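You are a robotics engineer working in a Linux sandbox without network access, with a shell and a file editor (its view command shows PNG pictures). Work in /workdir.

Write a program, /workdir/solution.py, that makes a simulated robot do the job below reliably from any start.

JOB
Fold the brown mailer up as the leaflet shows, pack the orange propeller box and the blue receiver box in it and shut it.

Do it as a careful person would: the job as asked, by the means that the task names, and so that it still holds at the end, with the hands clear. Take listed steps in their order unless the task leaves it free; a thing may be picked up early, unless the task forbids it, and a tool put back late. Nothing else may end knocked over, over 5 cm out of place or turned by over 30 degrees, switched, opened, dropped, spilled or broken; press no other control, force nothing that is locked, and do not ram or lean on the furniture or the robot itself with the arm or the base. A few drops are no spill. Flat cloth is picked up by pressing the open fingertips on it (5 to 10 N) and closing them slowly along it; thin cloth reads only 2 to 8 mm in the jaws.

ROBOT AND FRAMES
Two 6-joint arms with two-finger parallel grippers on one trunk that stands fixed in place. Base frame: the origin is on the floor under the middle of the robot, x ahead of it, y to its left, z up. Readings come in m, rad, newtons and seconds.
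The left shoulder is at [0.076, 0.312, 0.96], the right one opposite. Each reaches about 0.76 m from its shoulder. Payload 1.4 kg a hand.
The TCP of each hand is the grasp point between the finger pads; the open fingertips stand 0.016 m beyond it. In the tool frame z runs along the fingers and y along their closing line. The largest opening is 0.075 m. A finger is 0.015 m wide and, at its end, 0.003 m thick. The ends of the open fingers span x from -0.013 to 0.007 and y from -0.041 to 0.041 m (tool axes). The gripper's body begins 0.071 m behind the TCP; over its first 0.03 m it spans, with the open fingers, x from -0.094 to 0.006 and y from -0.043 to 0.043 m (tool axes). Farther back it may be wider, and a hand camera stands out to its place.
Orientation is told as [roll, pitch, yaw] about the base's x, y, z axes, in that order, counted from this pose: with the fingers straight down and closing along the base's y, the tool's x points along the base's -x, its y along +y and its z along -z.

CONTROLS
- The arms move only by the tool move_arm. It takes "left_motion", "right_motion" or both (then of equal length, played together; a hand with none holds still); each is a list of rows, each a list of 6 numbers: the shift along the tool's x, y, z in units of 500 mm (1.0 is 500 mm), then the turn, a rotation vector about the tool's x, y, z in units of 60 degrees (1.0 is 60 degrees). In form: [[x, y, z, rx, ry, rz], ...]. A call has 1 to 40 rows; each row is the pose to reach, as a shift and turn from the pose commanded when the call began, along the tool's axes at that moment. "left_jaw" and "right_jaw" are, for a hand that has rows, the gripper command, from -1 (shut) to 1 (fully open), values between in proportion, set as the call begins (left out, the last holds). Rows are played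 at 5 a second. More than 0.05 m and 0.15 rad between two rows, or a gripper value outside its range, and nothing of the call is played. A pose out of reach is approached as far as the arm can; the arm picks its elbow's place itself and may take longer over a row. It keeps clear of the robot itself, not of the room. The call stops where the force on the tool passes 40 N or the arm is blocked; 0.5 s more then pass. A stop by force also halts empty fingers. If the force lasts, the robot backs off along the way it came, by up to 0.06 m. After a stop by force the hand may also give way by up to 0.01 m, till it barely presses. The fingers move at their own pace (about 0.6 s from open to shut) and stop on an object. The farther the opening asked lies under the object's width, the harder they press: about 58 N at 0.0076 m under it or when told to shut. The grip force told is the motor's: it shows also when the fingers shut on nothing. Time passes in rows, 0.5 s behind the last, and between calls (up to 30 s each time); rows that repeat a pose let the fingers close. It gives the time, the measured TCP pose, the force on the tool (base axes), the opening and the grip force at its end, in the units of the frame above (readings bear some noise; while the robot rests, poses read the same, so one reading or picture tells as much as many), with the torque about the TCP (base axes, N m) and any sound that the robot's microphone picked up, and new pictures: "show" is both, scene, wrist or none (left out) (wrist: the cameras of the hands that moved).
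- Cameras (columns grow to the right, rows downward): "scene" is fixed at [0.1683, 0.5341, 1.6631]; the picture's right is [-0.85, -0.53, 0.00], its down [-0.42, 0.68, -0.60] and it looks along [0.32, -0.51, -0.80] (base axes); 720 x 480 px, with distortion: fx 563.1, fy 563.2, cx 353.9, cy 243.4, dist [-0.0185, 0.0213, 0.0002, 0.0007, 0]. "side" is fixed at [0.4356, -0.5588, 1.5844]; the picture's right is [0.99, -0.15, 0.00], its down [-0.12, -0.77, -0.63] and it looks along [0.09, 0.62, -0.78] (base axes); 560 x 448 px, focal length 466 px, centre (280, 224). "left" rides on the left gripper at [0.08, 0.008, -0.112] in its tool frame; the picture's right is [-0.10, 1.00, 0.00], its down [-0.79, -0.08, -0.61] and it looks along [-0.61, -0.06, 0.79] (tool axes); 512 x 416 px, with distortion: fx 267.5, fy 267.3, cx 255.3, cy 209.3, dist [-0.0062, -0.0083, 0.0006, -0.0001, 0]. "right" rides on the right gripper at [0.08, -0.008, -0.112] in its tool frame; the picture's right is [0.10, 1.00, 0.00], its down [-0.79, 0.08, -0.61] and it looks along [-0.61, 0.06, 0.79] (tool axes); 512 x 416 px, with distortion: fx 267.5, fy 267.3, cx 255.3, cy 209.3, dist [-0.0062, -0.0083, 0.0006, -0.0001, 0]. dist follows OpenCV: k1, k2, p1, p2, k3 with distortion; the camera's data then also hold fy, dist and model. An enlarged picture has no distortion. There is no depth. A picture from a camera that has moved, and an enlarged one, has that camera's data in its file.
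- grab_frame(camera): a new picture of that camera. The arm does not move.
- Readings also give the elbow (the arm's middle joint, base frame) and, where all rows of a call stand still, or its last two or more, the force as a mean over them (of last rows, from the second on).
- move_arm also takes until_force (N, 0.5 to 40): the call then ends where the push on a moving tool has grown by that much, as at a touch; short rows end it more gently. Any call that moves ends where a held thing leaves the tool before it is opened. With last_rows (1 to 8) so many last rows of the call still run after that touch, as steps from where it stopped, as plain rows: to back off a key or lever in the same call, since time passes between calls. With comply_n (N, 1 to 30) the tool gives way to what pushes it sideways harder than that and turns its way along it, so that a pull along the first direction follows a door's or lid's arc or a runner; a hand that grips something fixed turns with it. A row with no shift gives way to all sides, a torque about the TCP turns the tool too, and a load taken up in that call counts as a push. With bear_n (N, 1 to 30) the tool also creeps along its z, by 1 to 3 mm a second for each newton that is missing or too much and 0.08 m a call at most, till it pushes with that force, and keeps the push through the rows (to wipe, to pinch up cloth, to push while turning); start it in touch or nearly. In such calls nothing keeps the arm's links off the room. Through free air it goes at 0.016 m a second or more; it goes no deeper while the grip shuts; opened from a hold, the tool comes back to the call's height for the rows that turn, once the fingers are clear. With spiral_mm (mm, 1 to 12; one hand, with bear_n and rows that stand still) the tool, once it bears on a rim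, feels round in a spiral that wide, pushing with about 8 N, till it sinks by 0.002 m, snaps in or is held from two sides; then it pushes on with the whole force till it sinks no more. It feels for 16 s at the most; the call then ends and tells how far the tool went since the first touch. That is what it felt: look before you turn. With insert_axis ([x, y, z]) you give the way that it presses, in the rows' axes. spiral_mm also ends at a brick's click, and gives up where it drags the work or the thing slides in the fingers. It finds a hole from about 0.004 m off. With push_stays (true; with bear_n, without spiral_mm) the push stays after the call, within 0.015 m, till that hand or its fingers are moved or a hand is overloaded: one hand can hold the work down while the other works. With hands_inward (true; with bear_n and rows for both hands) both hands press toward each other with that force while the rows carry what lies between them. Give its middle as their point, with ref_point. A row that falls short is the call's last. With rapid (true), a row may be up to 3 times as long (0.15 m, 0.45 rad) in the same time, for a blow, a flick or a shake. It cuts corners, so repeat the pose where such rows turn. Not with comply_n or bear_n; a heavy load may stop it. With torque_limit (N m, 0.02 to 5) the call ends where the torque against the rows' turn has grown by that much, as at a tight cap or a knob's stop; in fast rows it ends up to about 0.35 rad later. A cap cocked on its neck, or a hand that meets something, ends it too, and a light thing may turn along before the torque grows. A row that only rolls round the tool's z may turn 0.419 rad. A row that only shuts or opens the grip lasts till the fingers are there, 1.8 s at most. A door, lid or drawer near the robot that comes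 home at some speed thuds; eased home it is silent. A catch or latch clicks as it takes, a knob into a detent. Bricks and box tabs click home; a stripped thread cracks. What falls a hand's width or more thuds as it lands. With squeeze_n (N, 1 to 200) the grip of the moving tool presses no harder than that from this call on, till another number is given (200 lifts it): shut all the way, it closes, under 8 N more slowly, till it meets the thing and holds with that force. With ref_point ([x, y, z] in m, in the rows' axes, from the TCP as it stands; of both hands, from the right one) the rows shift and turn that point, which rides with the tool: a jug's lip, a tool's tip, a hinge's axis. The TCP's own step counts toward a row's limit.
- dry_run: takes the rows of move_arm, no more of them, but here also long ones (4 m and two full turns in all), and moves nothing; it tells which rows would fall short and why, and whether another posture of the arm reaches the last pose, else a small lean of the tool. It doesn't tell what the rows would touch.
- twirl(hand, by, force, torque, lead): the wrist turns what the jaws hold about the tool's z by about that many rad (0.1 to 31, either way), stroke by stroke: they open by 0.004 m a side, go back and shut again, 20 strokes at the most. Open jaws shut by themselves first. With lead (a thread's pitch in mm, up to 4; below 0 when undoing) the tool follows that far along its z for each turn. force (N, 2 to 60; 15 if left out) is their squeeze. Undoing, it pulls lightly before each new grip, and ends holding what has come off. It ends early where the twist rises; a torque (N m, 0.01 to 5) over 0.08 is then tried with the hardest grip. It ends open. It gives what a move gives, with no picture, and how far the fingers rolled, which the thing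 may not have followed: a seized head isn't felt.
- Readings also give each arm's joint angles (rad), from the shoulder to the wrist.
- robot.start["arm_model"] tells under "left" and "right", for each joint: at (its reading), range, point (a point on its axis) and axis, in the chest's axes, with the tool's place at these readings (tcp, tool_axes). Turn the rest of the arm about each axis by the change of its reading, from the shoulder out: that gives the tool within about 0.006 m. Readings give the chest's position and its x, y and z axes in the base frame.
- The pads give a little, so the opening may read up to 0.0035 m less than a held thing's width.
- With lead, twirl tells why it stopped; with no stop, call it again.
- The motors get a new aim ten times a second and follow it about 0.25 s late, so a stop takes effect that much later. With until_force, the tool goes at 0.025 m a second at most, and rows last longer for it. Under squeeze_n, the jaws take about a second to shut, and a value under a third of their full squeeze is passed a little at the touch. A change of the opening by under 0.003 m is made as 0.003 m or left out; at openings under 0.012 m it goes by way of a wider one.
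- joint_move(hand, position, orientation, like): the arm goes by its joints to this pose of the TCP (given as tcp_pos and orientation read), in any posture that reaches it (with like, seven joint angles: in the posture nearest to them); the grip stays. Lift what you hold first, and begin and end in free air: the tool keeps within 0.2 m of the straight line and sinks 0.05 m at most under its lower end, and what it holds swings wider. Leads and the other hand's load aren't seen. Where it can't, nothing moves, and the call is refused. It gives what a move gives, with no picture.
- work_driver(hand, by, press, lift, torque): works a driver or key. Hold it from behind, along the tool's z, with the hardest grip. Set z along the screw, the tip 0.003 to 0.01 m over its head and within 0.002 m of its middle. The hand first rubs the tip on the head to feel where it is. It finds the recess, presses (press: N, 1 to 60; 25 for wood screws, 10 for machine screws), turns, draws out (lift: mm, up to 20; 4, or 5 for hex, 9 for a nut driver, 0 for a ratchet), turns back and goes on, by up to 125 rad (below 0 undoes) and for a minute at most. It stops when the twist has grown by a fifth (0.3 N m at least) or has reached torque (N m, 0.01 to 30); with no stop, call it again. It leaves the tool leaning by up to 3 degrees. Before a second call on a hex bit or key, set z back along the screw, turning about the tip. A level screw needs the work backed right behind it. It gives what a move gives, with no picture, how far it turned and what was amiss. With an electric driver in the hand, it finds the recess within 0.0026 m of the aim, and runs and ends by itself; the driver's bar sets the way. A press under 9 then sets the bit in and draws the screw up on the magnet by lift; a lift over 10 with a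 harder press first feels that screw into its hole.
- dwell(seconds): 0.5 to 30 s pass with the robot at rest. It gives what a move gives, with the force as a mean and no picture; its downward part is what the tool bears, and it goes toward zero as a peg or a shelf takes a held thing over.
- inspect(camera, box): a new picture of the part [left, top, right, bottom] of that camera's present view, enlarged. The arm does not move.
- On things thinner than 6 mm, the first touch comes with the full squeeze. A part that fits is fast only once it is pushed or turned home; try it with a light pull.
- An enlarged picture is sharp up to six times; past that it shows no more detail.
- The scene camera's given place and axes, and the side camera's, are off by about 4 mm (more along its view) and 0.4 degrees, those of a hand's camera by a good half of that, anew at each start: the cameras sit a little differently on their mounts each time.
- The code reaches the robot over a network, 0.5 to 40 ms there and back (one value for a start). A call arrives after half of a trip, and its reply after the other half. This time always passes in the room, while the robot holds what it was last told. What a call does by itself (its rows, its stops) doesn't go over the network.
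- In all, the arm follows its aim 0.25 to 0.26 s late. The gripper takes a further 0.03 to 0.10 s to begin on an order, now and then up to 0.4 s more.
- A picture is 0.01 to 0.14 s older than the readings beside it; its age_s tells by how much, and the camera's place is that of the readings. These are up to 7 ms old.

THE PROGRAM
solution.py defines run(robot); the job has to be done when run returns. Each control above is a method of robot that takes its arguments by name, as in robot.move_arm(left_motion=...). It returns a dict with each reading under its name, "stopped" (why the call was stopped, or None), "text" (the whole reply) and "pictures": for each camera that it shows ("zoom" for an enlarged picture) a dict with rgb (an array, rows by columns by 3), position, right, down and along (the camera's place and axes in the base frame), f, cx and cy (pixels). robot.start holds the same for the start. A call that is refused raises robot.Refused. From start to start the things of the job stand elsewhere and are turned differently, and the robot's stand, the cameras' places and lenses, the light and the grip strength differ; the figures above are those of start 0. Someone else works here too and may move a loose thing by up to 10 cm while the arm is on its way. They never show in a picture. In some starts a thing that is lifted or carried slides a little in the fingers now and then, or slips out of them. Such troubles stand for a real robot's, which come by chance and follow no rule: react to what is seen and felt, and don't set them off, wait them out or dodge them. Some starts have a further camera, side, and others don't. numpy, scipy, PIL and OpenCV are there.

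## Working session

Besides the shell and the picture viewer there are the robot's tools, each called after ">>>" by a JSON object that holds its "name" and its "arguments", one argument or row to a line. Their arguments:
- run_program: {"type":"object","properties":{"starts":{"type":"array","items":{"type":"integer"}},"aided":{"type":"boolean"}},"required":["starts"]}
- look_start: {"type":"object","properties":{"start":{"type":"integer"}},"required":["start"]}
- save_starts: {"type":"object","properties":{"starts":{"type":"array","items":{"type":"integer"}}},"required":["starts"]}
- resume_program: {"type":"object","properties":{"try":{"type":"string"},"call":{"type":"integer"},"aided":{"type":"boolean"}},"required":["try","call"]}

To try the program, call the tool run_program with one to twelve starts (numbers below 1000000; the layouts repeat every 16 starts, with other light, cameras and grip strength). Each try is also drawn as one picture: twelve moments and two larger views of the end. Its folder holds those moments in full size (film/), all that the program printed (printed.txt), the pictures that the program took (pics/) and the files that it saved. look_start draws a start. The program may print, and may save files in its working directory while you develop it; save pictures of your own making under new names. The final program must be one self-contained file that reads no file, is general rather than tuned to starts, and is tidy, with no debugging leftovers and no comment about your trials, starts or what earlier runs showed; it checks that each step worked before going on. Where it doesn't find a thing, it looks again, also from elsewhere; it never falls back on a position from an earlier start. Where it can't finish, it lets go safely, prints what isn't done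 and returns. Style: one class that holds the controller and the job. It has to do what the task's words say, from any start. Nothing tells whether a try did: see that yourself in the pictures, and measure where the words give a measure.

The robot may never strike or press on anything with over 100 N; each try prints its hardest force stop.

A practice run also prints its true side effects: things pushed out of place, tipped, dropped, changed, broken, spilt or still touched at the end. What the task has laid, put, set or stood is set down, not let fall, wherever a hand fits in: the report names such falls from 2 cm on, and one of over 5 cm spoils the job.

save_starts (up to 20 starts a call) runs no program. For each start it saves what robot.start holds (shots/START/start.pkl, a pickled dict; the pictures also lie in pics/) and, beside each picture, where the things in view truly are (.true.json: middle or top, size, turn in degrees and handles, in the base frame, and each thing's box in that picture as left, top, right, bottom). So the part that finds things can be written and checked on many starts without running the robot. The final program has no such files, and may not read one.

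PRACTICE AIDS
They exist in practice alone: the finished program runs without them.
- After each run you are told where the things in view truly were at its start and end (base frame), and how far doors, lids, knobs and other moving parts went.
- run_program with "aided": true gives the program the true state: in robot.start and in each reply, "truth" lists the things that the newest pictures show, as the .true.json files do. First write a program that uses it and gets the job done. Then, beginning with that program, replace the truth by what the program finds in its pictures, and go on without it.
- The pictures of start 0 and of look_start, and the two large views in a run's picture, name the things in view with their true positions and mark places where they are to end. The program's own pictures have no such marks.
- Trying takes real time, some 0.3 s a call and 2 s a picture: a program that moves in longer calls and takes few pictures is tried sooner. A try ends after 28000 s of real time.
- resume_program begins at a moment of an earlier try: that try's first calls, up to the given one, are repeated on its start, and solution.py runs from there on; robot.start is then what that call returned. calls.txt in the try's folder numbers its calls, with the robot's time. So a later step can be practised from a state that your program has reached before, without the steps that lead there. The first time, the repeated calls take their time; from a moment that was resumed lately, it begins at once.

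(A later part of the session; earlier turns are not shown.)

View /workdir/v/a.png

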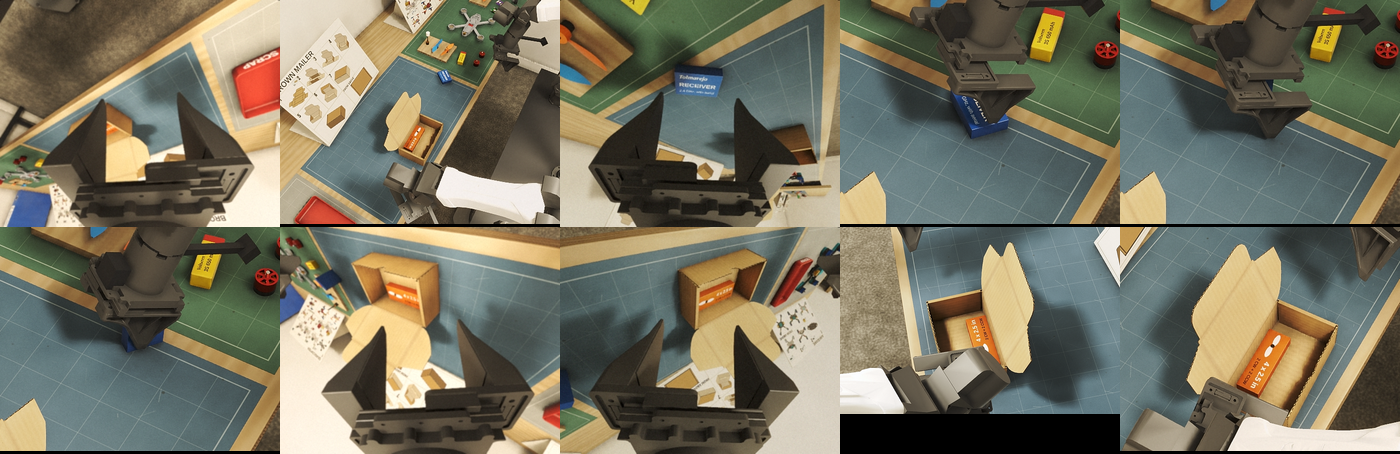

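```bash
cd /workdir && wc -l src/*.py && cat src/a_head.py src/b_card.py
```

```text
   88 src/a_head.py
  232 src/b_card.py
  253 src/c_motion.py
  231 src/d_vision.py
  325 src/f_steps.py
   90 src/g_pack.py
  137 src/h_shut.py
  214 src/y_job.py
    4 src/z_run.py
 1574 total
"""Fold the mailer, pack the two boxes and shut it.

Lengths are in mm and angles in degrees, except joint angles (rad). Poses are 4x4 matrices. The world frame is the
robot's base frame lifted to the table top. The mailer frame lies under the middle of the mailer's floor, with X along
its long side and Y toward the lid. A hand's pose is that of the point between its fingertips.
"""
import re
from contextlib import suppress
from itertools import product
from types import SimpleNamespace

import cv2
import numpy as np
from scipy.optimize import least_squares
from scipy.spatial import KDTree
from scipy.spatial.distance import cdist
from scipy.spatial.transform import Rotation

SIDE = {'left': 1, 'right': -1}
OTHER = {'left': 'right', 'right': 'left'}
TABLE_HEIGHT = 740.0
CARD = 1.5
JOINT_RANGE = np.array([[-2.58, 3.02], [-1.54, 2.06], [0.035, 3.05], [-1.536, 1.536], [0.035, 3.107], [-2.06, 2.06]])
PLAN = np.stack(np.meshgrid(np.arange(130, 830, 4), np.arange(-600, 600, 4), indexing='ij'), -1)
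SHELF = 172, 155
FINGER_BALLS = np.array([[-2, 2, -7, 8], [-10, 4, -26, 17], [-22, 6, -50, 26], [-55, 8, -72, 26], [-14, 10, -72, 22]])
FINGER_HULL = np.array([[x, y, z] for z, back, thick in ((2, -10, 5), (-30, -34, 12), (-72, -95, 27)) for x in (back, 8) for y in (-2, thick)])
FINGER_APEX = np.array([5.0, 38.8, 0])
BODY_BALLS = np.array([[-80, 24, -96, 26], [-14, 24, -94, 24], [-48, 0, -135, 34], [-48, 0, -185, 36], [40, 0, -129, 14],
                       [82, 6, -130, 22]])


def shift(x=0.0, y=0.0, z=0.0):
    pose = np.eye(4)
    pose[:3, 3] = x, y, z
    return pose


def turn(axis, degrees):
    """Rotation about the axis 'x', 'y' or 'z'."""
    i, j = {'x': (1, 2), 'y': (2, 0), 'z': (0, 1)}[axis]
    pose = np.eye(4)
    pose[i, i] = pose[j, j] = cos(degrees)
    pose[j, i] = sin(degrees)
    pose[i, j] = -pose[j, i]
    return pose


def twist(six):
    """Pose from a shift and a rotation vector in rad."""
    pose = shift(*six[:3])
    pose[:3, :3] = cv2.Rodrigues(np.array(six[3:], float))[0]
    return pose


def untwist(pose):
    return np.r_[pose[:3, 3], Rotation.from_matrix(pose[:3, :3]).as_rotvec()]


def sin(degrees):
    return np.sin(np.radians(degrees))


def cos(degrees):
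    return np.cos(np.radians(degrees))


def wrap(degrees, period=360):
    return (degrees + period / 2) % period - period / 2


def heading(vector):
    return np.degrees(np.arctan2(vector[1], vector[0]))


def apply(pose, points):
    return np.asarray(points, float) @ pose[:3, :3].T + pose[:3, 3]


def hand_pose(point, camera, lean=0.0, tilt=0.0):
    """Fingers down at a point, the camera on the side with that heading. The wrist leans toward the camera's side by
    `lean`; `tilt` swings the fingers along their closing line, toward the heading camera + 90."""
    return shift(*point) @ turn('z', camera) @ turn('x', tilt) @ turn('y', lean) @ turn('x', 180)


inv = np.linalg.inv


def mailer_panels():
    """The blank as name: (parent, distance of the crease from the middle, heading away from the crease, outline)."""
    def whole(half):
        return half + [(-x, y) for x, y in half[::-1]]

    panels = {
        'floor': (None, 0, 0, whole([(86, -51), (86, 51)])),
        'front': ('floor', 51, -90, whole([(5.2, -99.2), (9.1, -103), (10.5, -108.2), (84, -108.2), (84, -51)])),
        'back': ('floor', 51, 90, whole([(84, 51), (84, 108)])),
        'lid': ('back', 108, 90, whole([(78, 108), (78, 207.7)])),
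        'tuck': ('lid', 207.7, 90, whole([(74, 207.7), (74, 238), (72.3, 247), (67.5, 254), (60.5, 259), (52, 260.5)]))}
    ear = [(83.4, 53), (127, 53), (130.5, 57), (130.5, 91.5), (106, 106), (83.4, 107)]
    wing = [(77.4, 110), (92, 114), (100, 120), (110, 130), (120, 142.5), (127, 154), (127, 187), (77.4, 204.5)]
    for end, sign, away in (('left ', -1, 180), ('right ', 1, 0)):
        for name, parent, crease, outline in (
                ('front ear', 'front', 83.4, [(x, -y) for x, y in ear[::-1]]),
                ('back ear', 'back', 83.4, ear),
                ('outer', 'floor', 86, [(86, -52), (142.8, -52), (142.8, 52), (86, 52)]),
                ('top', end + 'outer', 142.8, [(142.8, -49.3), (147.5, -49.3), (147.5, 49.3), (142.8, 49.3)]),
                ('inner', end + 'top', 147.5, [(147.5, -49.3), (203.6, -46.3), (203.6, 46.3), (147.5, 49.3)]),
                ('wing', 'lid', 77.4, wing)):
            panels[end + name] = (parent, crease, away, [(sign * x, y) for x, y in outline[::sign]])
    return panels


def box_panels(size):
    """A small box as a sheet of the same kind: its top, with four sides to be folded down."""
    x, y, height = size / [2, 2, 1] - CARD / 2
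    panels = {'top': (None, 0, 0, [(x, -y), (x, y), (-x, y), (-x, -y)])}
    for away, near, half in ((0, x, y), (90, y, x), (180, x, y), (270, y, x)):
        side = [(near, -half, 0), (near + height, -half, 0), (near + height, half, 0), (near, half, 0)]
        panels[away] = ('top', near, away, apply(turn('z', away), side)[:, :2])
    return panels


def make_sheet(panels):
    """A foldable sheet: its creases, a map of its panels at 1 mm, and close-set points along their outlines."""
    creases = {name: turn('z', away) @ shift(distance) for name, (_, distance, away, _) in panels.items()}
    chart, rings, cut, hinged = np.full((600, 600), -1, np.int32), [], [], []
    for number, (name, (parent, *_, corners)) in enumerate(panels.items()):
        corners = np.c_[corners, np.zeros(len(corners))]
        cv2.fillPoly(chart, [np.round(corners[:, :2] + 300).astype(np.int32)], number)
        ring = np.vstack([np.linspace(a, b, 1 + int(np.linalg.norm(b - a) / 7), endpoint=False)
                          for a, b in zip(corners, np.roll(corners, -1, 0))])
        middles = (ring + np.roll(ring, -1, 0)) / 2
        on = {other: np.abs(apply(inv(creases[other]), middles)[:, 0]) < 0.7
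              for other in panels if panels[other][0] == name or parent and other == name}
        rings.append(ring)
        cut.append(~np.any(list(on.values()), 0))
        hinged.append(on.get(name, np.zeros(len(ring), bool)))
    rows = np.split(np.arange(sum(map(len, rings))), np.cumsum([len(ring) for ring in rings])[:-1])
    return SimpleNamespace(
        parents={name: panel[0] for name, panel in panels.items()}, creases={name: (c, inv(c)) for name, c in creases.items()},
        chart=chart, points=np.vstack(rings), rows=rows, following=np.concatenate([np.roll(row, -1) for row in rows]),
        panel=np.repeat(np.arange(len(rows)), [len(row) for row in rows]), cut=np.concatenate(cut), hinged=np.concatenate(hinged))


BLANK = make_sheet(mailer_panels())
FLAT = dict.fromkeys(BLANK.parents, 0.0)
BOXES = {'orange': np.array([110.0, 38, 17]), 'blue': np.array([66.0, 46, 17])}
BOX_SHEETS = {name: make_sheet(box_panels(size)) for name, size in BOXES.items()}


def panel_frames(fold, sheet=BLANK):
    """For each panel, the pose that takes its middle plane from the flat sheet to its place at these fold angles."""
    frames = {}
    for name, parent in sheet.parents.items():
        crease, back = sheet.creases[name]
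        frames[name] = frames[parent] @ crease @ turn('y', -fold[name]) @ back if parent else shift(z=CARD / 2)
    return frames


def make_view(picture):
    """A picture without distortion as logarithmic brightness and hues, with its lens and its camera's given pose."""
    focal, centre = np.array([picture['f'], picture.get('fy', picture['f'])]), np.array([picture['cx'], picture['cy']])
    lens = np.array([[focal[0], 0, centre[0]], [0, focal[1], centre[1]], [0, 0, 1]])
    maps = cv2.initUndistortRectifyMap(lens, np.array(picture.get('dist', [0.0] * 5), float), None, lens,
                                       picture['rgb'].shape[1::-1], cv2.CV_32FC1)
    rgb = cv2.remap(picture['rgb'].astype(np.float32), *maps, cv2.INTER_LINEAR, borderMode=cv2.BORDER_REPLICATE)
    red, green, blue = np.log(cv2.GaussianBlur(rgb, (0, 0), 0.7) + 12).transpose(2, 0, 1)
    pose = shift(*np.array(picture['position']) * 1000 - [0, 0, TABLE_HEIGHT])
    pose[:3, :3] = Rotation.from_matrix(np.c_[picture['right'], picture['down'], picture['along']]).as_matrix()
    return SimpleNamespace(focal=focal, centre=centre, given=pose, pose=pose, free=np.ones(red.shape, np.float32),
                           light=(red + green + blue) / 3, warmth=red - blue - 0.05, green=green - (red + blue) / 2)


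def project(view, points):
    local = (np.asarray(points, float) - view.pose[:3, 3]) @ view.pose[:3, :3]
    return local[..., :2] / np.maximum(local[..., 2:], 20) * view.focal + view.centre


def on_table(view, pixels, height=0.0):
    """Where the rays through the pixels meet a level plane."""
    rays = np.insert((pixels - view.centre) / view.focal, 2, 1, -1) @ view.pose[:3, :3].T
    return view.pose[:3, 3] + rays * (height - view.pose[2, 3]) / np.minimum(rays[..., 2:], -1e-3)


def sample(image, pixels):
    return cv2.remap(image, pixels.astype(np.float32).reshape(-1, pixels.shape[-2], 2), None, cv2.INTER_LINEAR).reshape(pixels.shape[:-1])


def plan(views, feature, height=0.0):
    """The views' mean of a feature over the table, as seen from above; zero where none of them sees it."""
    points, total, weights = np.insert(PLAN, 2, height, -1), 0, 0.05
    for view in views:
        pixels = project(view, points)
        weight = sample(view.free, pixels)
        total, weights = total + weight * sample(feature(view), pixels), weights + weight
    return (total / weights).astype(np.float32)


def search(image, outline, border, step):
    """The pose at which an outline (a map at 1 mm) is best filled, and its border best left empty, in a plan image; and
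    how well, up to 1."""
    outline = np.uint8(outline)
    ring = cv2.dilate(outline, np.ones((2 * border + 1,) * 2)) - outline
    weights = (outline / outline.sum() - ring / ring.sum()).astype(np.float32) * 8
    span = np.arange(-1, 1.01, 1 / np.ceil(np.hypot(*np.argwhere(ring).T - 300).max() / 4))
    offsets = np.stack(np.meshgrid(*[span * (len(span) - 1) * 2] * 2, indexing='ij'), -1)
    best = -1, None
    for yaw in range(0, 360, step):
        template = sample(weights, offsets @ turn('z', yaw)[:2, :2] + 300)
        _, score, _, (column, row) = cv2.minMaxLoc(cv2.filter2D(image, -1, template, borderType=cv2.BORDER_CONSTANT))
        best = max(best, (score, shift(*PLAN[row, column]) @ turn('z', yaw)), key=lambda choice: choice[0])
    return best[::-1]


def colour_of(thing, view):
    """How much each pixel has the colour of the mailer, the mat or a box, from -1 to 1. Card is redder in the shade."""
    red_over_green, green_over_blue = view.warmth / 2 - view.green, view.warmth / 2 + view.green
    margins = {'mailer': [view.warmth / 0.25],
               'mat': [(-view.warmth - 0.15) / 0.08, (0.03 - green_over_blue) / 0.05],
               'blue': [(-green_over_blue - 0.3) / 0.08],
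               'orange': [(red_over_green - np.interp(np.exp(view.light), [90, 145], [0.46, 0.22])) / 0.08, (green_over_blue - 0.4) / 0.12]}
    return np.clip(np.min(margins[thing], 0), -1, 1)


def finger_apex(image, guess):
    """The topmost point of the dark finger near a pixel."""
    left, top = np.round(guess).astype(int) - 20
    patch = cv2.resize(image[top:top + 44, left:left + 41], None, fx=4, fy=4, interpolation=cv2.INTER_CUBIC)
    labels = cv2.connectedComponents(np.uint8(patch < np.percentile(patch, [3, 55]).mean()))[1]
    rows, columns = np.nonzero(labels == np.bincount(labels[labels > 0]).argmax())
    end = rows < rows.min() + 16
    return np.array([columns[end].mean() - 1.5, rows.min() - 2]) / 4 + [left, top]


def draw(view, sheet, pose, fold):
    """The outlines of a folded sheet in a view: their corners' pixels, and for the pieces between them the middle, the
    outward direction and a weight, which is zero where no edge would show."""
    frames = pose @ np.array(list(panel_frames(fold, sheet).values()))
    turns, places = frames[:, :3, :3], frames[:, :3, 3]
    eyes = np.einsum('fji,fj->fi', turns, view.pose[:3, 3] - places)
    facing = np.sign(eyes[:, 2])
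    points = sheet.points + np.outer(facing[sheet.panel], [0, 0, CARD / 2])
    points = np.einsum('nij,nj->ni', turns[sheet.panel], points) + places[sheet.panel]
    local = ((points + points[sheet.following]) / 2 - places[:, None]) @ turns
    behind, pieces = np.nonzero(local[..., 2] * facing[:, None] < -CARD)
    eye, end = eyes[behind], local[behind, pieces]
    hits = np.clip(eye[:, :2] + (end - eye)[:, :2] * eye[:, 2:] / (eye - end)[:, 2:] + 300.5, 0, 599).astype(int)
    shown = sheet.cut | sheet.hinged & (np.abs([fold[name] for name in sheet.parents]) > 35)[sheet.panel]
    shown[pieces[sheet.chart[hits[:, 1], hits[:, 0]] == behind]] = False
    corners = project(view, points)
    way, middles = corners[sheet.following] - corners, (corners[sheet.following] + corners) / 2
    length = np.hypot(*way.T) + 1e-6
    outward = way[:, ::-1] * [-1, 1] * (facing[sheet.panel] / length)[:, None]
    return corners, middles, outward, shown * np.minimum(length / 6, 1) * (sample(view.free, middles) > 0.99)


def track(views, sheet, shape, doubt, pairs=()):
    """Fit a sheet to the views. `shape` gives its pose and fold angles from values that are expected to lie within `doubt`
    of zero; `pairs` of them are also tried against each other. Each view's `match` image tells how much a pixel speaks
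    for the sheet (1) or against it (-1).
    Returns the values, their information matrix, the share of the outline that was found, and a score by which fits to
    the same views compare."""
    def coarse_score(values):
        score = -0.3 * np.sum((values / doubt) ** 2)
        for view, (cover, edges) in zip(views, maps):
            corners, middles, outward, weight = draw(view, sheet, *shape(values))
            mask = np.zeros(cover.shape, np.uint8)
            for row in sheet.rows:
                cv2.fillPoly(mask, [np.clip(corners[row] * 4 - 6, -3e4, 3e4).astype(np.int32)], 1, shift=4)
            column, row = (np.round(middles[weight > 0]) // 2).astype(int).T
            slant = np.round(np.arctan2(*outward[weight > 0].T[::-1]) * 8 / np.pi).astype(int) % 8
            crowd = np.maximum(1 - cdist(middles[weight > 0], middles[weight > 0]) / 9, 0) @ weight[weight > 0]
            score += cover[mask > 0].sum() + weight[weight > 0] / np.maximum(crowd / 1.5, 1) @ edges[slant, row, column]
        return score

    def coarse_maps(view):
        slopes = np.array([[cv2.Sobel(image, -1, *order) / 4 for order in ((1, 0), (0, 1))] for image in (view.light, view.warmth)])
        across = np.array([np.linalg.norm(slopes[:, 0] * cos(slant) + slopes[:, 1] * sin(slant), axis=0) for slant in np.arange(8) * 22.5])
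        edges = np.minimum(np.maximum(across - np.roll(across, 4, 0), 0) / 0.16, 1).astype(np.float32)
        edges = [cv2.GaussianBlur(cv2.dilate(edge, np.ones((3, 3))), (0, 0), 1.6)[::2, ::2] - 0.3 for edge in edges]
        return cv2.blur(view.match * view.free, (4, 4))[2::4, 2::4] / 6, np.array(edges)

    def find_edges(view, values, reach):
        _, middles, outward, weight = draw(view, sheet, *shape(values))
        steps = np.arange(-reach - 2.5, reach + 2.6, 0.5)
        lines = middles[:, None] + outward[:, None] * steps[:, None]
        light, warmth, match, free = (sample(image, lines) for image in (view.light, view.warmth, view.colour, view.free))
        strength = np.hypot(light[:, 7:-3] - light[:, 3:-7], warmth[:, 7:-3] - warmth[:, 3:-7])
        strength *= (match[:, :-10] > 0.25) * (free[:, 10:] > 0.99)
        steps = steps[5:-5]
        best = (np.minimum(strength, 0.3 + strength / 5) * np.exp(-0.5 * (steps / reach) ** 2)).argmax(1)
        near = strength ** 4 * (np.abs(steps - steps[best, None]) < 1.6)
        offset = near @ steps / (near.sum(1) + 1e-12)
        return middles + outward * offset[:, None], outward, weight, np.clip((strength[np.arange(len(best)), best] - 0.05) / 0.15, 0, 1)

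    def misses(values):
        return np.concatenate([((draw(view, sheet, *shape(values))[1] - pixels) * outward).sum(1)
                               for view, (pixels, outward, *_) in zip(views, found)])

    maps, values, units = [coarse_maps(view) for view in views], np.zeros(len(doubt)), np.eye(len(doubt))
    ways = [*(units * doubt), *((units[a] - units[b]) * min(doubt[a], doubt[b]) for a, b in pairs)]
    for span, count in ((2.5, 13), (1.2, 9), (0.5, 7), (0.2, 7)):
        for way in ways:
            if span * way.max() > 3.2:
                values = max((values + way * step for step in np.linspace(-span, span, count)), key=coarse_score)
    for reach in (9, 6, 4, 3, 2, 2):
        found = [find_edges(view, values, reach) for view in views]
        weight, strength = (np.concatenate([edges[k] for edges in found]) for k in (2, 3))
        miss = misses(values)
        slope = np.array([misses(values + 0.05 * unit) - miss for unit in units]).T / 0.05
        step = np.zeros(len(doubt))
        for _ in range(5):
            trust = weight * strength / (1 + ((miss + slope @ step) / (reach / 3)) ** 2) / 4
            information = slope.T * trust @ slope + np.diag(doubt ** -2.0)
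            step = -np.linalg.solve(information, slope.T @ (trust * miss) + values / doubt ** 2)
        values = values + step
    return SimpleNamespace(values=values, information=information, found=4 * trust.sum() / (weight.sum() + 10), score=coarse_score(values))
```

```bash
cd /workdir && cat src/c_motion.py
```

```text
class MailerJob:
    """Controller and job. A step that is cut short raises InterruptedError: its stage is then taken up again from what
    is seen. RuntimeError ends the job."""

    def __init__(self, robot):
        self.robot = robot
        self.reply = robot.start
        self.error = {hand: np.zeros(24) for hand in SIDE}
        self.command = {hand: self.read_pose(hand) for hand in SIDE}
        self.aim = {hand: self.tip(hand) for hand in SIDE}
        pictures = {camera: make_view(picture) for camera, picture in robot.start['pictures'].items()}
        self.seat = {hand: inv(self.read_pose(hand)) @ pictures[hand].given for hand in SIDE}
        self.fixed = {camera: view for camera, view in pictures.items() if camera not in SIDE}
        self.skew = {camera: np.zeros(6) for camera in pictures}
        self.mat = np.array([[130.0, -600], [830, 600]])
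        self.mailer = self.seen_at = self.crosswise = self.bench = self.shutting = shift(400)
        self.fold, self.otherwise, self.doubt = dict(FLAT), dict(FLAT), {}
        self.box = {}
        self.clicks = 0

    # ---------------------------------------------------------------- arm model

    @staticmethod
    def links(hand, joints):
        """Frames at the shoulder, elbow, forearm's end, wrist and fingertips."""
        side, q = SIDE[hand], np.degrees(joints)
        shoulder = shift(60, 300 * side, 960 - TABLE_HEIGHT) @ turn('z', -side * q[0]) @ shift(20) @ turn('y', q[1])
        elbow = shoulder @ shift(z=264) @ turn('y', q[2])
        forearm = elbow @ shift(-60, 0, 245) @ turn('y', q[3] - 180)
        wrist = forearm @ shift(z=-74) @ turn('x', side * (q[4] - 90))
        return shoulder, elbow, forearm, wrist, wrist @ turn('z', side * q[5]) @ turn('y', 180) @ shift(44, 0, 182.3)

    @staticmethod
    def solve(hand, pose):
        """Joint angles for a fingertip pose of the ideal arm, and the slack (rad) to its limits."""
        side = SIDE[hand]
        wrist = apply(pose, [-44, 0, -182.3]) - [60, 300 * side, 960 - TABLE_HEIGHT]
        swing = np.arctan2(wrist[1], wrist[0])
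        m = turn('z', -np.degrees(swing)) @ pose @ turn('y', 180)
        pitch = np.arctan2(m[0, 2], m[2, 2])
        out, up = np.hypot(*wrist[:2]) - 20 + 74 * np.sin(pitch), wrist[2] + 74 * np.cos(pitch)
        upper, fore = 264, np.hypot(245, 60)
        stretch = (out ** 2 + up ** 2 - upper ** 2 - fore ** 2) / (2 * upper * fore)
        bend = np.arccos(np.clip(stretch, -1, 1))
        q2 = np.arctan2(out, up) - np.arctan2(fore * np.sin(bend), upper + fore * np.cos(bend))
        q3 = bend + np.arctan2(60, 245)
        q = np.array([-side * swing, q2, q3, pitch + np.pi - q2 - q3, np.pi / 2 - side * np.arcsin(np.clip(m[1, 2], -1, 1)),
                      side * np.arctan2(m[1, 0], m[1, 1])])
        return q, min((q - JOINT_RANGE[:, 0]).min(), (JOINT_RANGE[:, 1] - q).min(), 2 * (0.97 - stretch))

    def weight_torques(self, hand, joints):
        shoulder, elbow, forearm, wrist, tips = self.links(hand, joints)
        pivots = np.array([frame[:3, 3] for frame in (shoulder, elbow, forearm, wrist, wrist)])
        axes = np.array([shoulder[:3, 1]] * 3 + [SIDE[hand] * wrist[:3, 0], SIDE[hand] * wrist[:3, 2]])
        centres = np.array([pivots[:2].mean(0), pivots[1:3].mean(0), pivots[3], pivots[3], apply(tips, [-40, 0, -96])])
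        arms = (centres[None] - pivots[:, None]) * np.triu(np.tile([1.5, 1.0, 0.45, 0.4, 0.6], (5, 1)))[..., None]
        arms = arms.sum(1) * 9.8e-3
        return np.r_[0, arms[:, 0] * axes[:, 1] - arms[:, 1] * axes[:, 0]]

    def mount(self, hand, error):
        foot = shift(60, 300 * SIDE[hand], 180)
        return foot @ twist(error[18:24]) @ inv(foot)

    def true_pose(self, hand, read):
        """Where the fingertips are when the motors give this pose. The error holds the joints' offsets and sag, and the
        misalignments of the hand and of the arm's foot."""
        error, joints = self.error[hand], self.solve(hand, read)[0]
        joints = joints + error[:6] + error[6:12] * self.weight_torques(hand, joints)
        return self.mount(hand, error) @ self.links(hand, joints)[-1] @ twist(error[12:18])

    def joints_for(self, hand, pose):
        """Motor angles that bring the fingertips to a true pose, and the slack to the limits."""
        error = self.error[hand]
        joints, slack = self.solve(hand, inv(self.mount(hand, error)) @ pose @ inv(twist(error[12:18])))
        joints = joints - error[:6] - error[6:12] * self.weight_torques(hand, joints)
        return joints, min(slack, (joints - JOINT_RANGE[:, 0]).min(), (JOINT_RANGE[:, 1] - joints).min())

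    # ---------------------------------------------------------------- readings

    def read_pose(self, hand):
        pose = shift(*np.array(self.reply[hand + '_tcp_pos']) * 1000 - [0, 0, TABLE_HEIGHT])
        pose[:3, :3] = Rotation.from_euler('xyz', self.reply[hand + '_orientation']).as_matrix()
        return pose @ turn('y', 180) @ shift(z=16)

    def tip(self, hand):
        return self.true_pose(hand, self.read_pose(hand))

    def local_tip(self, hand):
        return inv(self.mailer) @ self.tip(hand)

    def opening(self, hand):
        return self.reply[hand + '_grip_width'] * 1000

    def push(self, hand):
        return self.reply[hand + '_force'][2]

    # ---------------------------------------------------------------- motion

    def play(self, paths, jaws=None, **options):
        """Play a list of true poses for each hand, one a row."""
        count = max(len(path) for path in paths.values())
        paths = {hand: path + path[-1:] * (count - len(path)) for hand, path in paths.items()}
        motions, ends = {}, {}
        for hand, path in paths.items():
            solved = [self.joints_for(hand, pose) for pose in path[:40]]
            if min(slack for _, slack in solved) < -0.04:
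                raise InterruptedError(f'the {hand} arm cannot reach')
            reads = [self.links(hand, joints)[-1] for joints, _ in solved]
            rows = [untwist(inv(self.command[hand] @ shift(z=-16)) @ read @ shift(z=-16)) for read in reads]
            motions[hand + '_motion'] = (rows / np.repeat([500, np.pi / 3], 3)).tolist()
            if jaws and hand in jaws:
                motions[hand + '_jaw'] = float(np.clip(jaws[hand] / 37.5 - 1, -1, 1))
            ends[hand] = reads[-1], path[len(reads) - 1]
        self.reply = self.robot.move_arm(**motions, **options)
        self.clicks += 'click' in self.reply['text']
        stop, played = self.reply['stopped'], 40
        if stop:
            paths = {hand: paths.get(hand, [self.aim[hand]] * count) for hand in SIDE}
        for hand in paths:
            self.command[hand], self.aim[hand] = (self.read_pose(hand), self.tip(hand)) if stop else ends[hand]
        if stop:
            if 'left the tool' not in stop:
                raise InterruptedError('a hand has met something')
            played = min(count - 1, int(re.search(r'row (\d+)', stop).group(1)))
            paths = {hand: path[:played] + self.line(self.aim[hand], [path[played]], 20) + path[played + 1:]
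                     for hand, path in paths.items()}
        if played < count:
            self.play({hand: path[played:] for hand, path in paths.items()}, jaws, **options)

    def resync(self, hand):
        """In free air, put the robot's commanded pose back to one that is known here."""
        self.command[hand], self.aim[hand] = self.read_pose(hand), self.tip(hand)
        self.reply = self.robot.joint_move(hand=hand, position=self.reply[hand + '_tcp_pos'],
                                           orientation=self.reply[hand + '_orientation'], like=self.reply[hand + '_joint angles'])

    def line(self, start, poses, pace):
        """Rows along straight pieces through the poses, at most `pace` mm apart."""
        rows = []
        for end in poses:
            way, swing = end[:3, 3] - start[:3, 3], untwist(inv(start) @ end)[3:]
            count = int(max(np.linalg.norm(way) / pace, np.linalg.norm(swing) / min(0.12, pace / 100)) + 0.999) or 1
            rows += [shift(*way * k) @ start @ twist([0, 0, 0, *swing * k]) for k in np.arange(1, count + 1) / count]
            start = end
        return rows

    def glide(self, ways, pace=20, rest=1, jaws=None, **options):
        """Move each hand along straight pieces through its poses, then let it rest for some rows."""
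        rows = {hand: self.line(self.aim[hand], poses, pace) for hand, poses in ways.items()}
        self.play({hand: path + path[-1:] * rest for hand, path in rows.items()}, jaws, **options)

    def move(self, hand, *poses, jaw=None, **options):
        self.glide({hand: poses or [self.aim[hand]]}, jaws=None if jaw is None else {hand: jaw}, **options)

    def rise(self, hand, height, **options):
        self.move(hand, shift(z=height) @ self.aim[hand], **options)

    def balls(self, hand, pose, width):
        """Centres and radii of balls that cover the hand and the forearm."""
        _, elbow, forearm, *_ = self.links(hand, self.solve(hand, pose)[0])
        half = np.vstack([FINGER_BALLS + [0, width / 2, 0, 0], BODY_BALLS])
        both = np.vstack([half, half * [1, -1, 1, 1]])
        arm = [apply(forearm, [60, 0, -74]), forearm[:3, 3], *apply(elbow, [[-60, 0, z] for z in (180, 120, 60)])]
        return np.vstack([np.c_[apply(pose, both[:, :3]), both[:, 3]], np.c_[arm, [42, 52, 38, 38, 38]]])

    @staticmethod
    def shelf_gap(balls):
        return (np.maximum(balls[:, 0] - SHELF[0], balls[:, 2] - SHELF[1]) - balls[:, 3]).min()

    def reachable(self, hand, poses):
        """The least slack along the poses; negative also where the hand would come near the robot's own shelf."""
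        return min(min(self.joints_for(hand, pose)[1], self.shelf_gap(self.balls(hand, pose, 20)) / 100 - 0.08) for pose in poses)

    def obstacles(self, hands):
        """Balls that cover the raised card and those hands."""
        card = np.vstack([np.vstack([outline, (outline[::2] + outline.mean(0)) / 2]) for outline in self.outline()])
        card = card[card[:, 2] > 15]
        return np.vstack([np.c_[card, np.full(len(card), 4)], [[0, 0, -999, 0]],
                          *[self.balls(hand, self.aim[hand], self.opening(hand)) for hand in hands]])

    @staticmethod
    def apart(balls, others):
        return (cdist(balls[:, :3], others[:, :3]) - balls[:, 3:] - others[:, 3]).min()

    def gap(self, hand, pose, width, obstacles):
        balls = self.balls(hand, pose, width)
        leaflet = max(560, self.mat[1, 0] - 65) + 0.5 * balls[:, 2] - balls[:, 0] - balls[:, 3]
        return min(self.apart(balls, obstacles), self.shelf_gap(balls), (balls[:, 2] - balls[:, 3]).min() - 20, leaflet.min() + 10,
                   self.clutter_gap(balls))

    def clutter_gap(self, balls):
        """How far the balls keep from the low things that lie beside the mat."""
        inward = np.minimum(balls[:, 1] - self.mat[0, 1], self.mat[1, 1] - balls[:, 1])
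        return (np.maximum(inward + 60, balls[:, 2] - 45) - balls[:, 3]).min()

    def swing(self, hand, *stops):
        """Poses along straight pieces between the stops, turning the way that the joints allow."""
        for start, end in zip(stops, stops[1:]):
            first, last = self.joints_for(hand, start)[0], self.joints_for(hand, end)[0]
            for k in np.linspace(0, 1, 2 + int(np.abs(last - first).max() / 0.08))[1:-1]:
                pose = self.true_pose(hand, self.links(hand, first + k * (last - first))[-1])
                pose[:3, 3] = start[:3, 3] + k * (end[:3, 3] - start[:3, 3])
                yield pose
            yield end

    def route(self, hand, goal, width, obstacles):
        """The rows of the freest of several ways to the goal: up, over and down."""
        def cost(rows):
            slack = min(self.joints_for(hand, pose)[1] for pose in rows)
            return len(rows) + 1e6 * max(0, -slack) + sum(max(0, 30 - self.gap(hand, pose, width, obstacles)) ** 2 / 20 for pose in rows)

        best = np.inf, None
        for via in ([], [hand_pose([320, self.mailer[1, 3] + 150 * SIDE[hand], 140], 150 * SIDE[hand], 15)], [self.parked(hand)]):
            for height in (70, 110, 150, 200):
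                stops = [shift(z=max(0, height - pose[2, 3])) @ pose for pose in (self.aim[hand], *via, goal)]
                rows = self.line(self.aim[hand], [stops[0], *self.swing(hand, *stops), goal], 35)
                best = min(best, (cost(rows), rows), key=lambda choice: choice[0])
            if best[0] < 150:
                break
        return best[1]

    def travel(self, goals, jaws=None):
        """Bring the hands to their goals through free air. One that bears on the mailer's floor first rises out of it."""
        for hand in goals:
            if self.aim[hand][2, 3] < 10:
                self.rise(hand, 75 - self.aim[hand][2, 3], rest=0)
        obstacles = self.obstacles([hand for hand in SIDE if hand not in goals])
        routes = {hand: self.route(hand, goal, (jaws or {}).get(hand, self.opening(hand)), obstacles) for hand, goal in goals.items()}
        self.play({hand: rows + rows[-1:] for hand, rows in routes.items()}, jaws, squeeze_n=200)

    def parked(self, hand):
        return hand_pose([300, 330 * SIDE[hand], 170], 150 * SIDE[hand], 10)

    def at(self, point, camera, lean=0.0, tilt=0.0):
        """A hand pose given in the mailer frame."""
        return self.mailer @ hand_pose(point, camera, lean, tilt)

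    def press(self, hand, force, depth=28):
        """Lower a hand until it bears on something with that force."""
        def bearing():
            return self.tip(hand)[2, 3] - self.aim[hand][2, 3] > 2.2

        lowest = self.aim[hand][2, 3] - depth
        while self.aim[hand][2, 3] > lowest and not (bearing() and self.push(hand) > force - 1.5):
            self.rise(hand, -np.clip((force - self.push(hand)) / 3, 1, 3), rest=0)
        if not bearing():
            raise InterruptedError('a hand has found nothing to bear on')

    def let_go(self):
        """Open the fingers a little and draw the hands back from whatever they touch."""
        for hand in SIDE:
            self.move(hand, self.tip(hand), jaw=min(75, self.opening(hand) + 10), rest=3, squeeze_n=200)
            ways = [shift(z=up) @ self.aim[hand] @ shift(z=-back) for up, back in ((10, 80), (10, 50), (0, 30), (0, 0))]
            self.move(hand, max(ways, key=lambda way: min(0, self.reachable(hand, [way]))))
```

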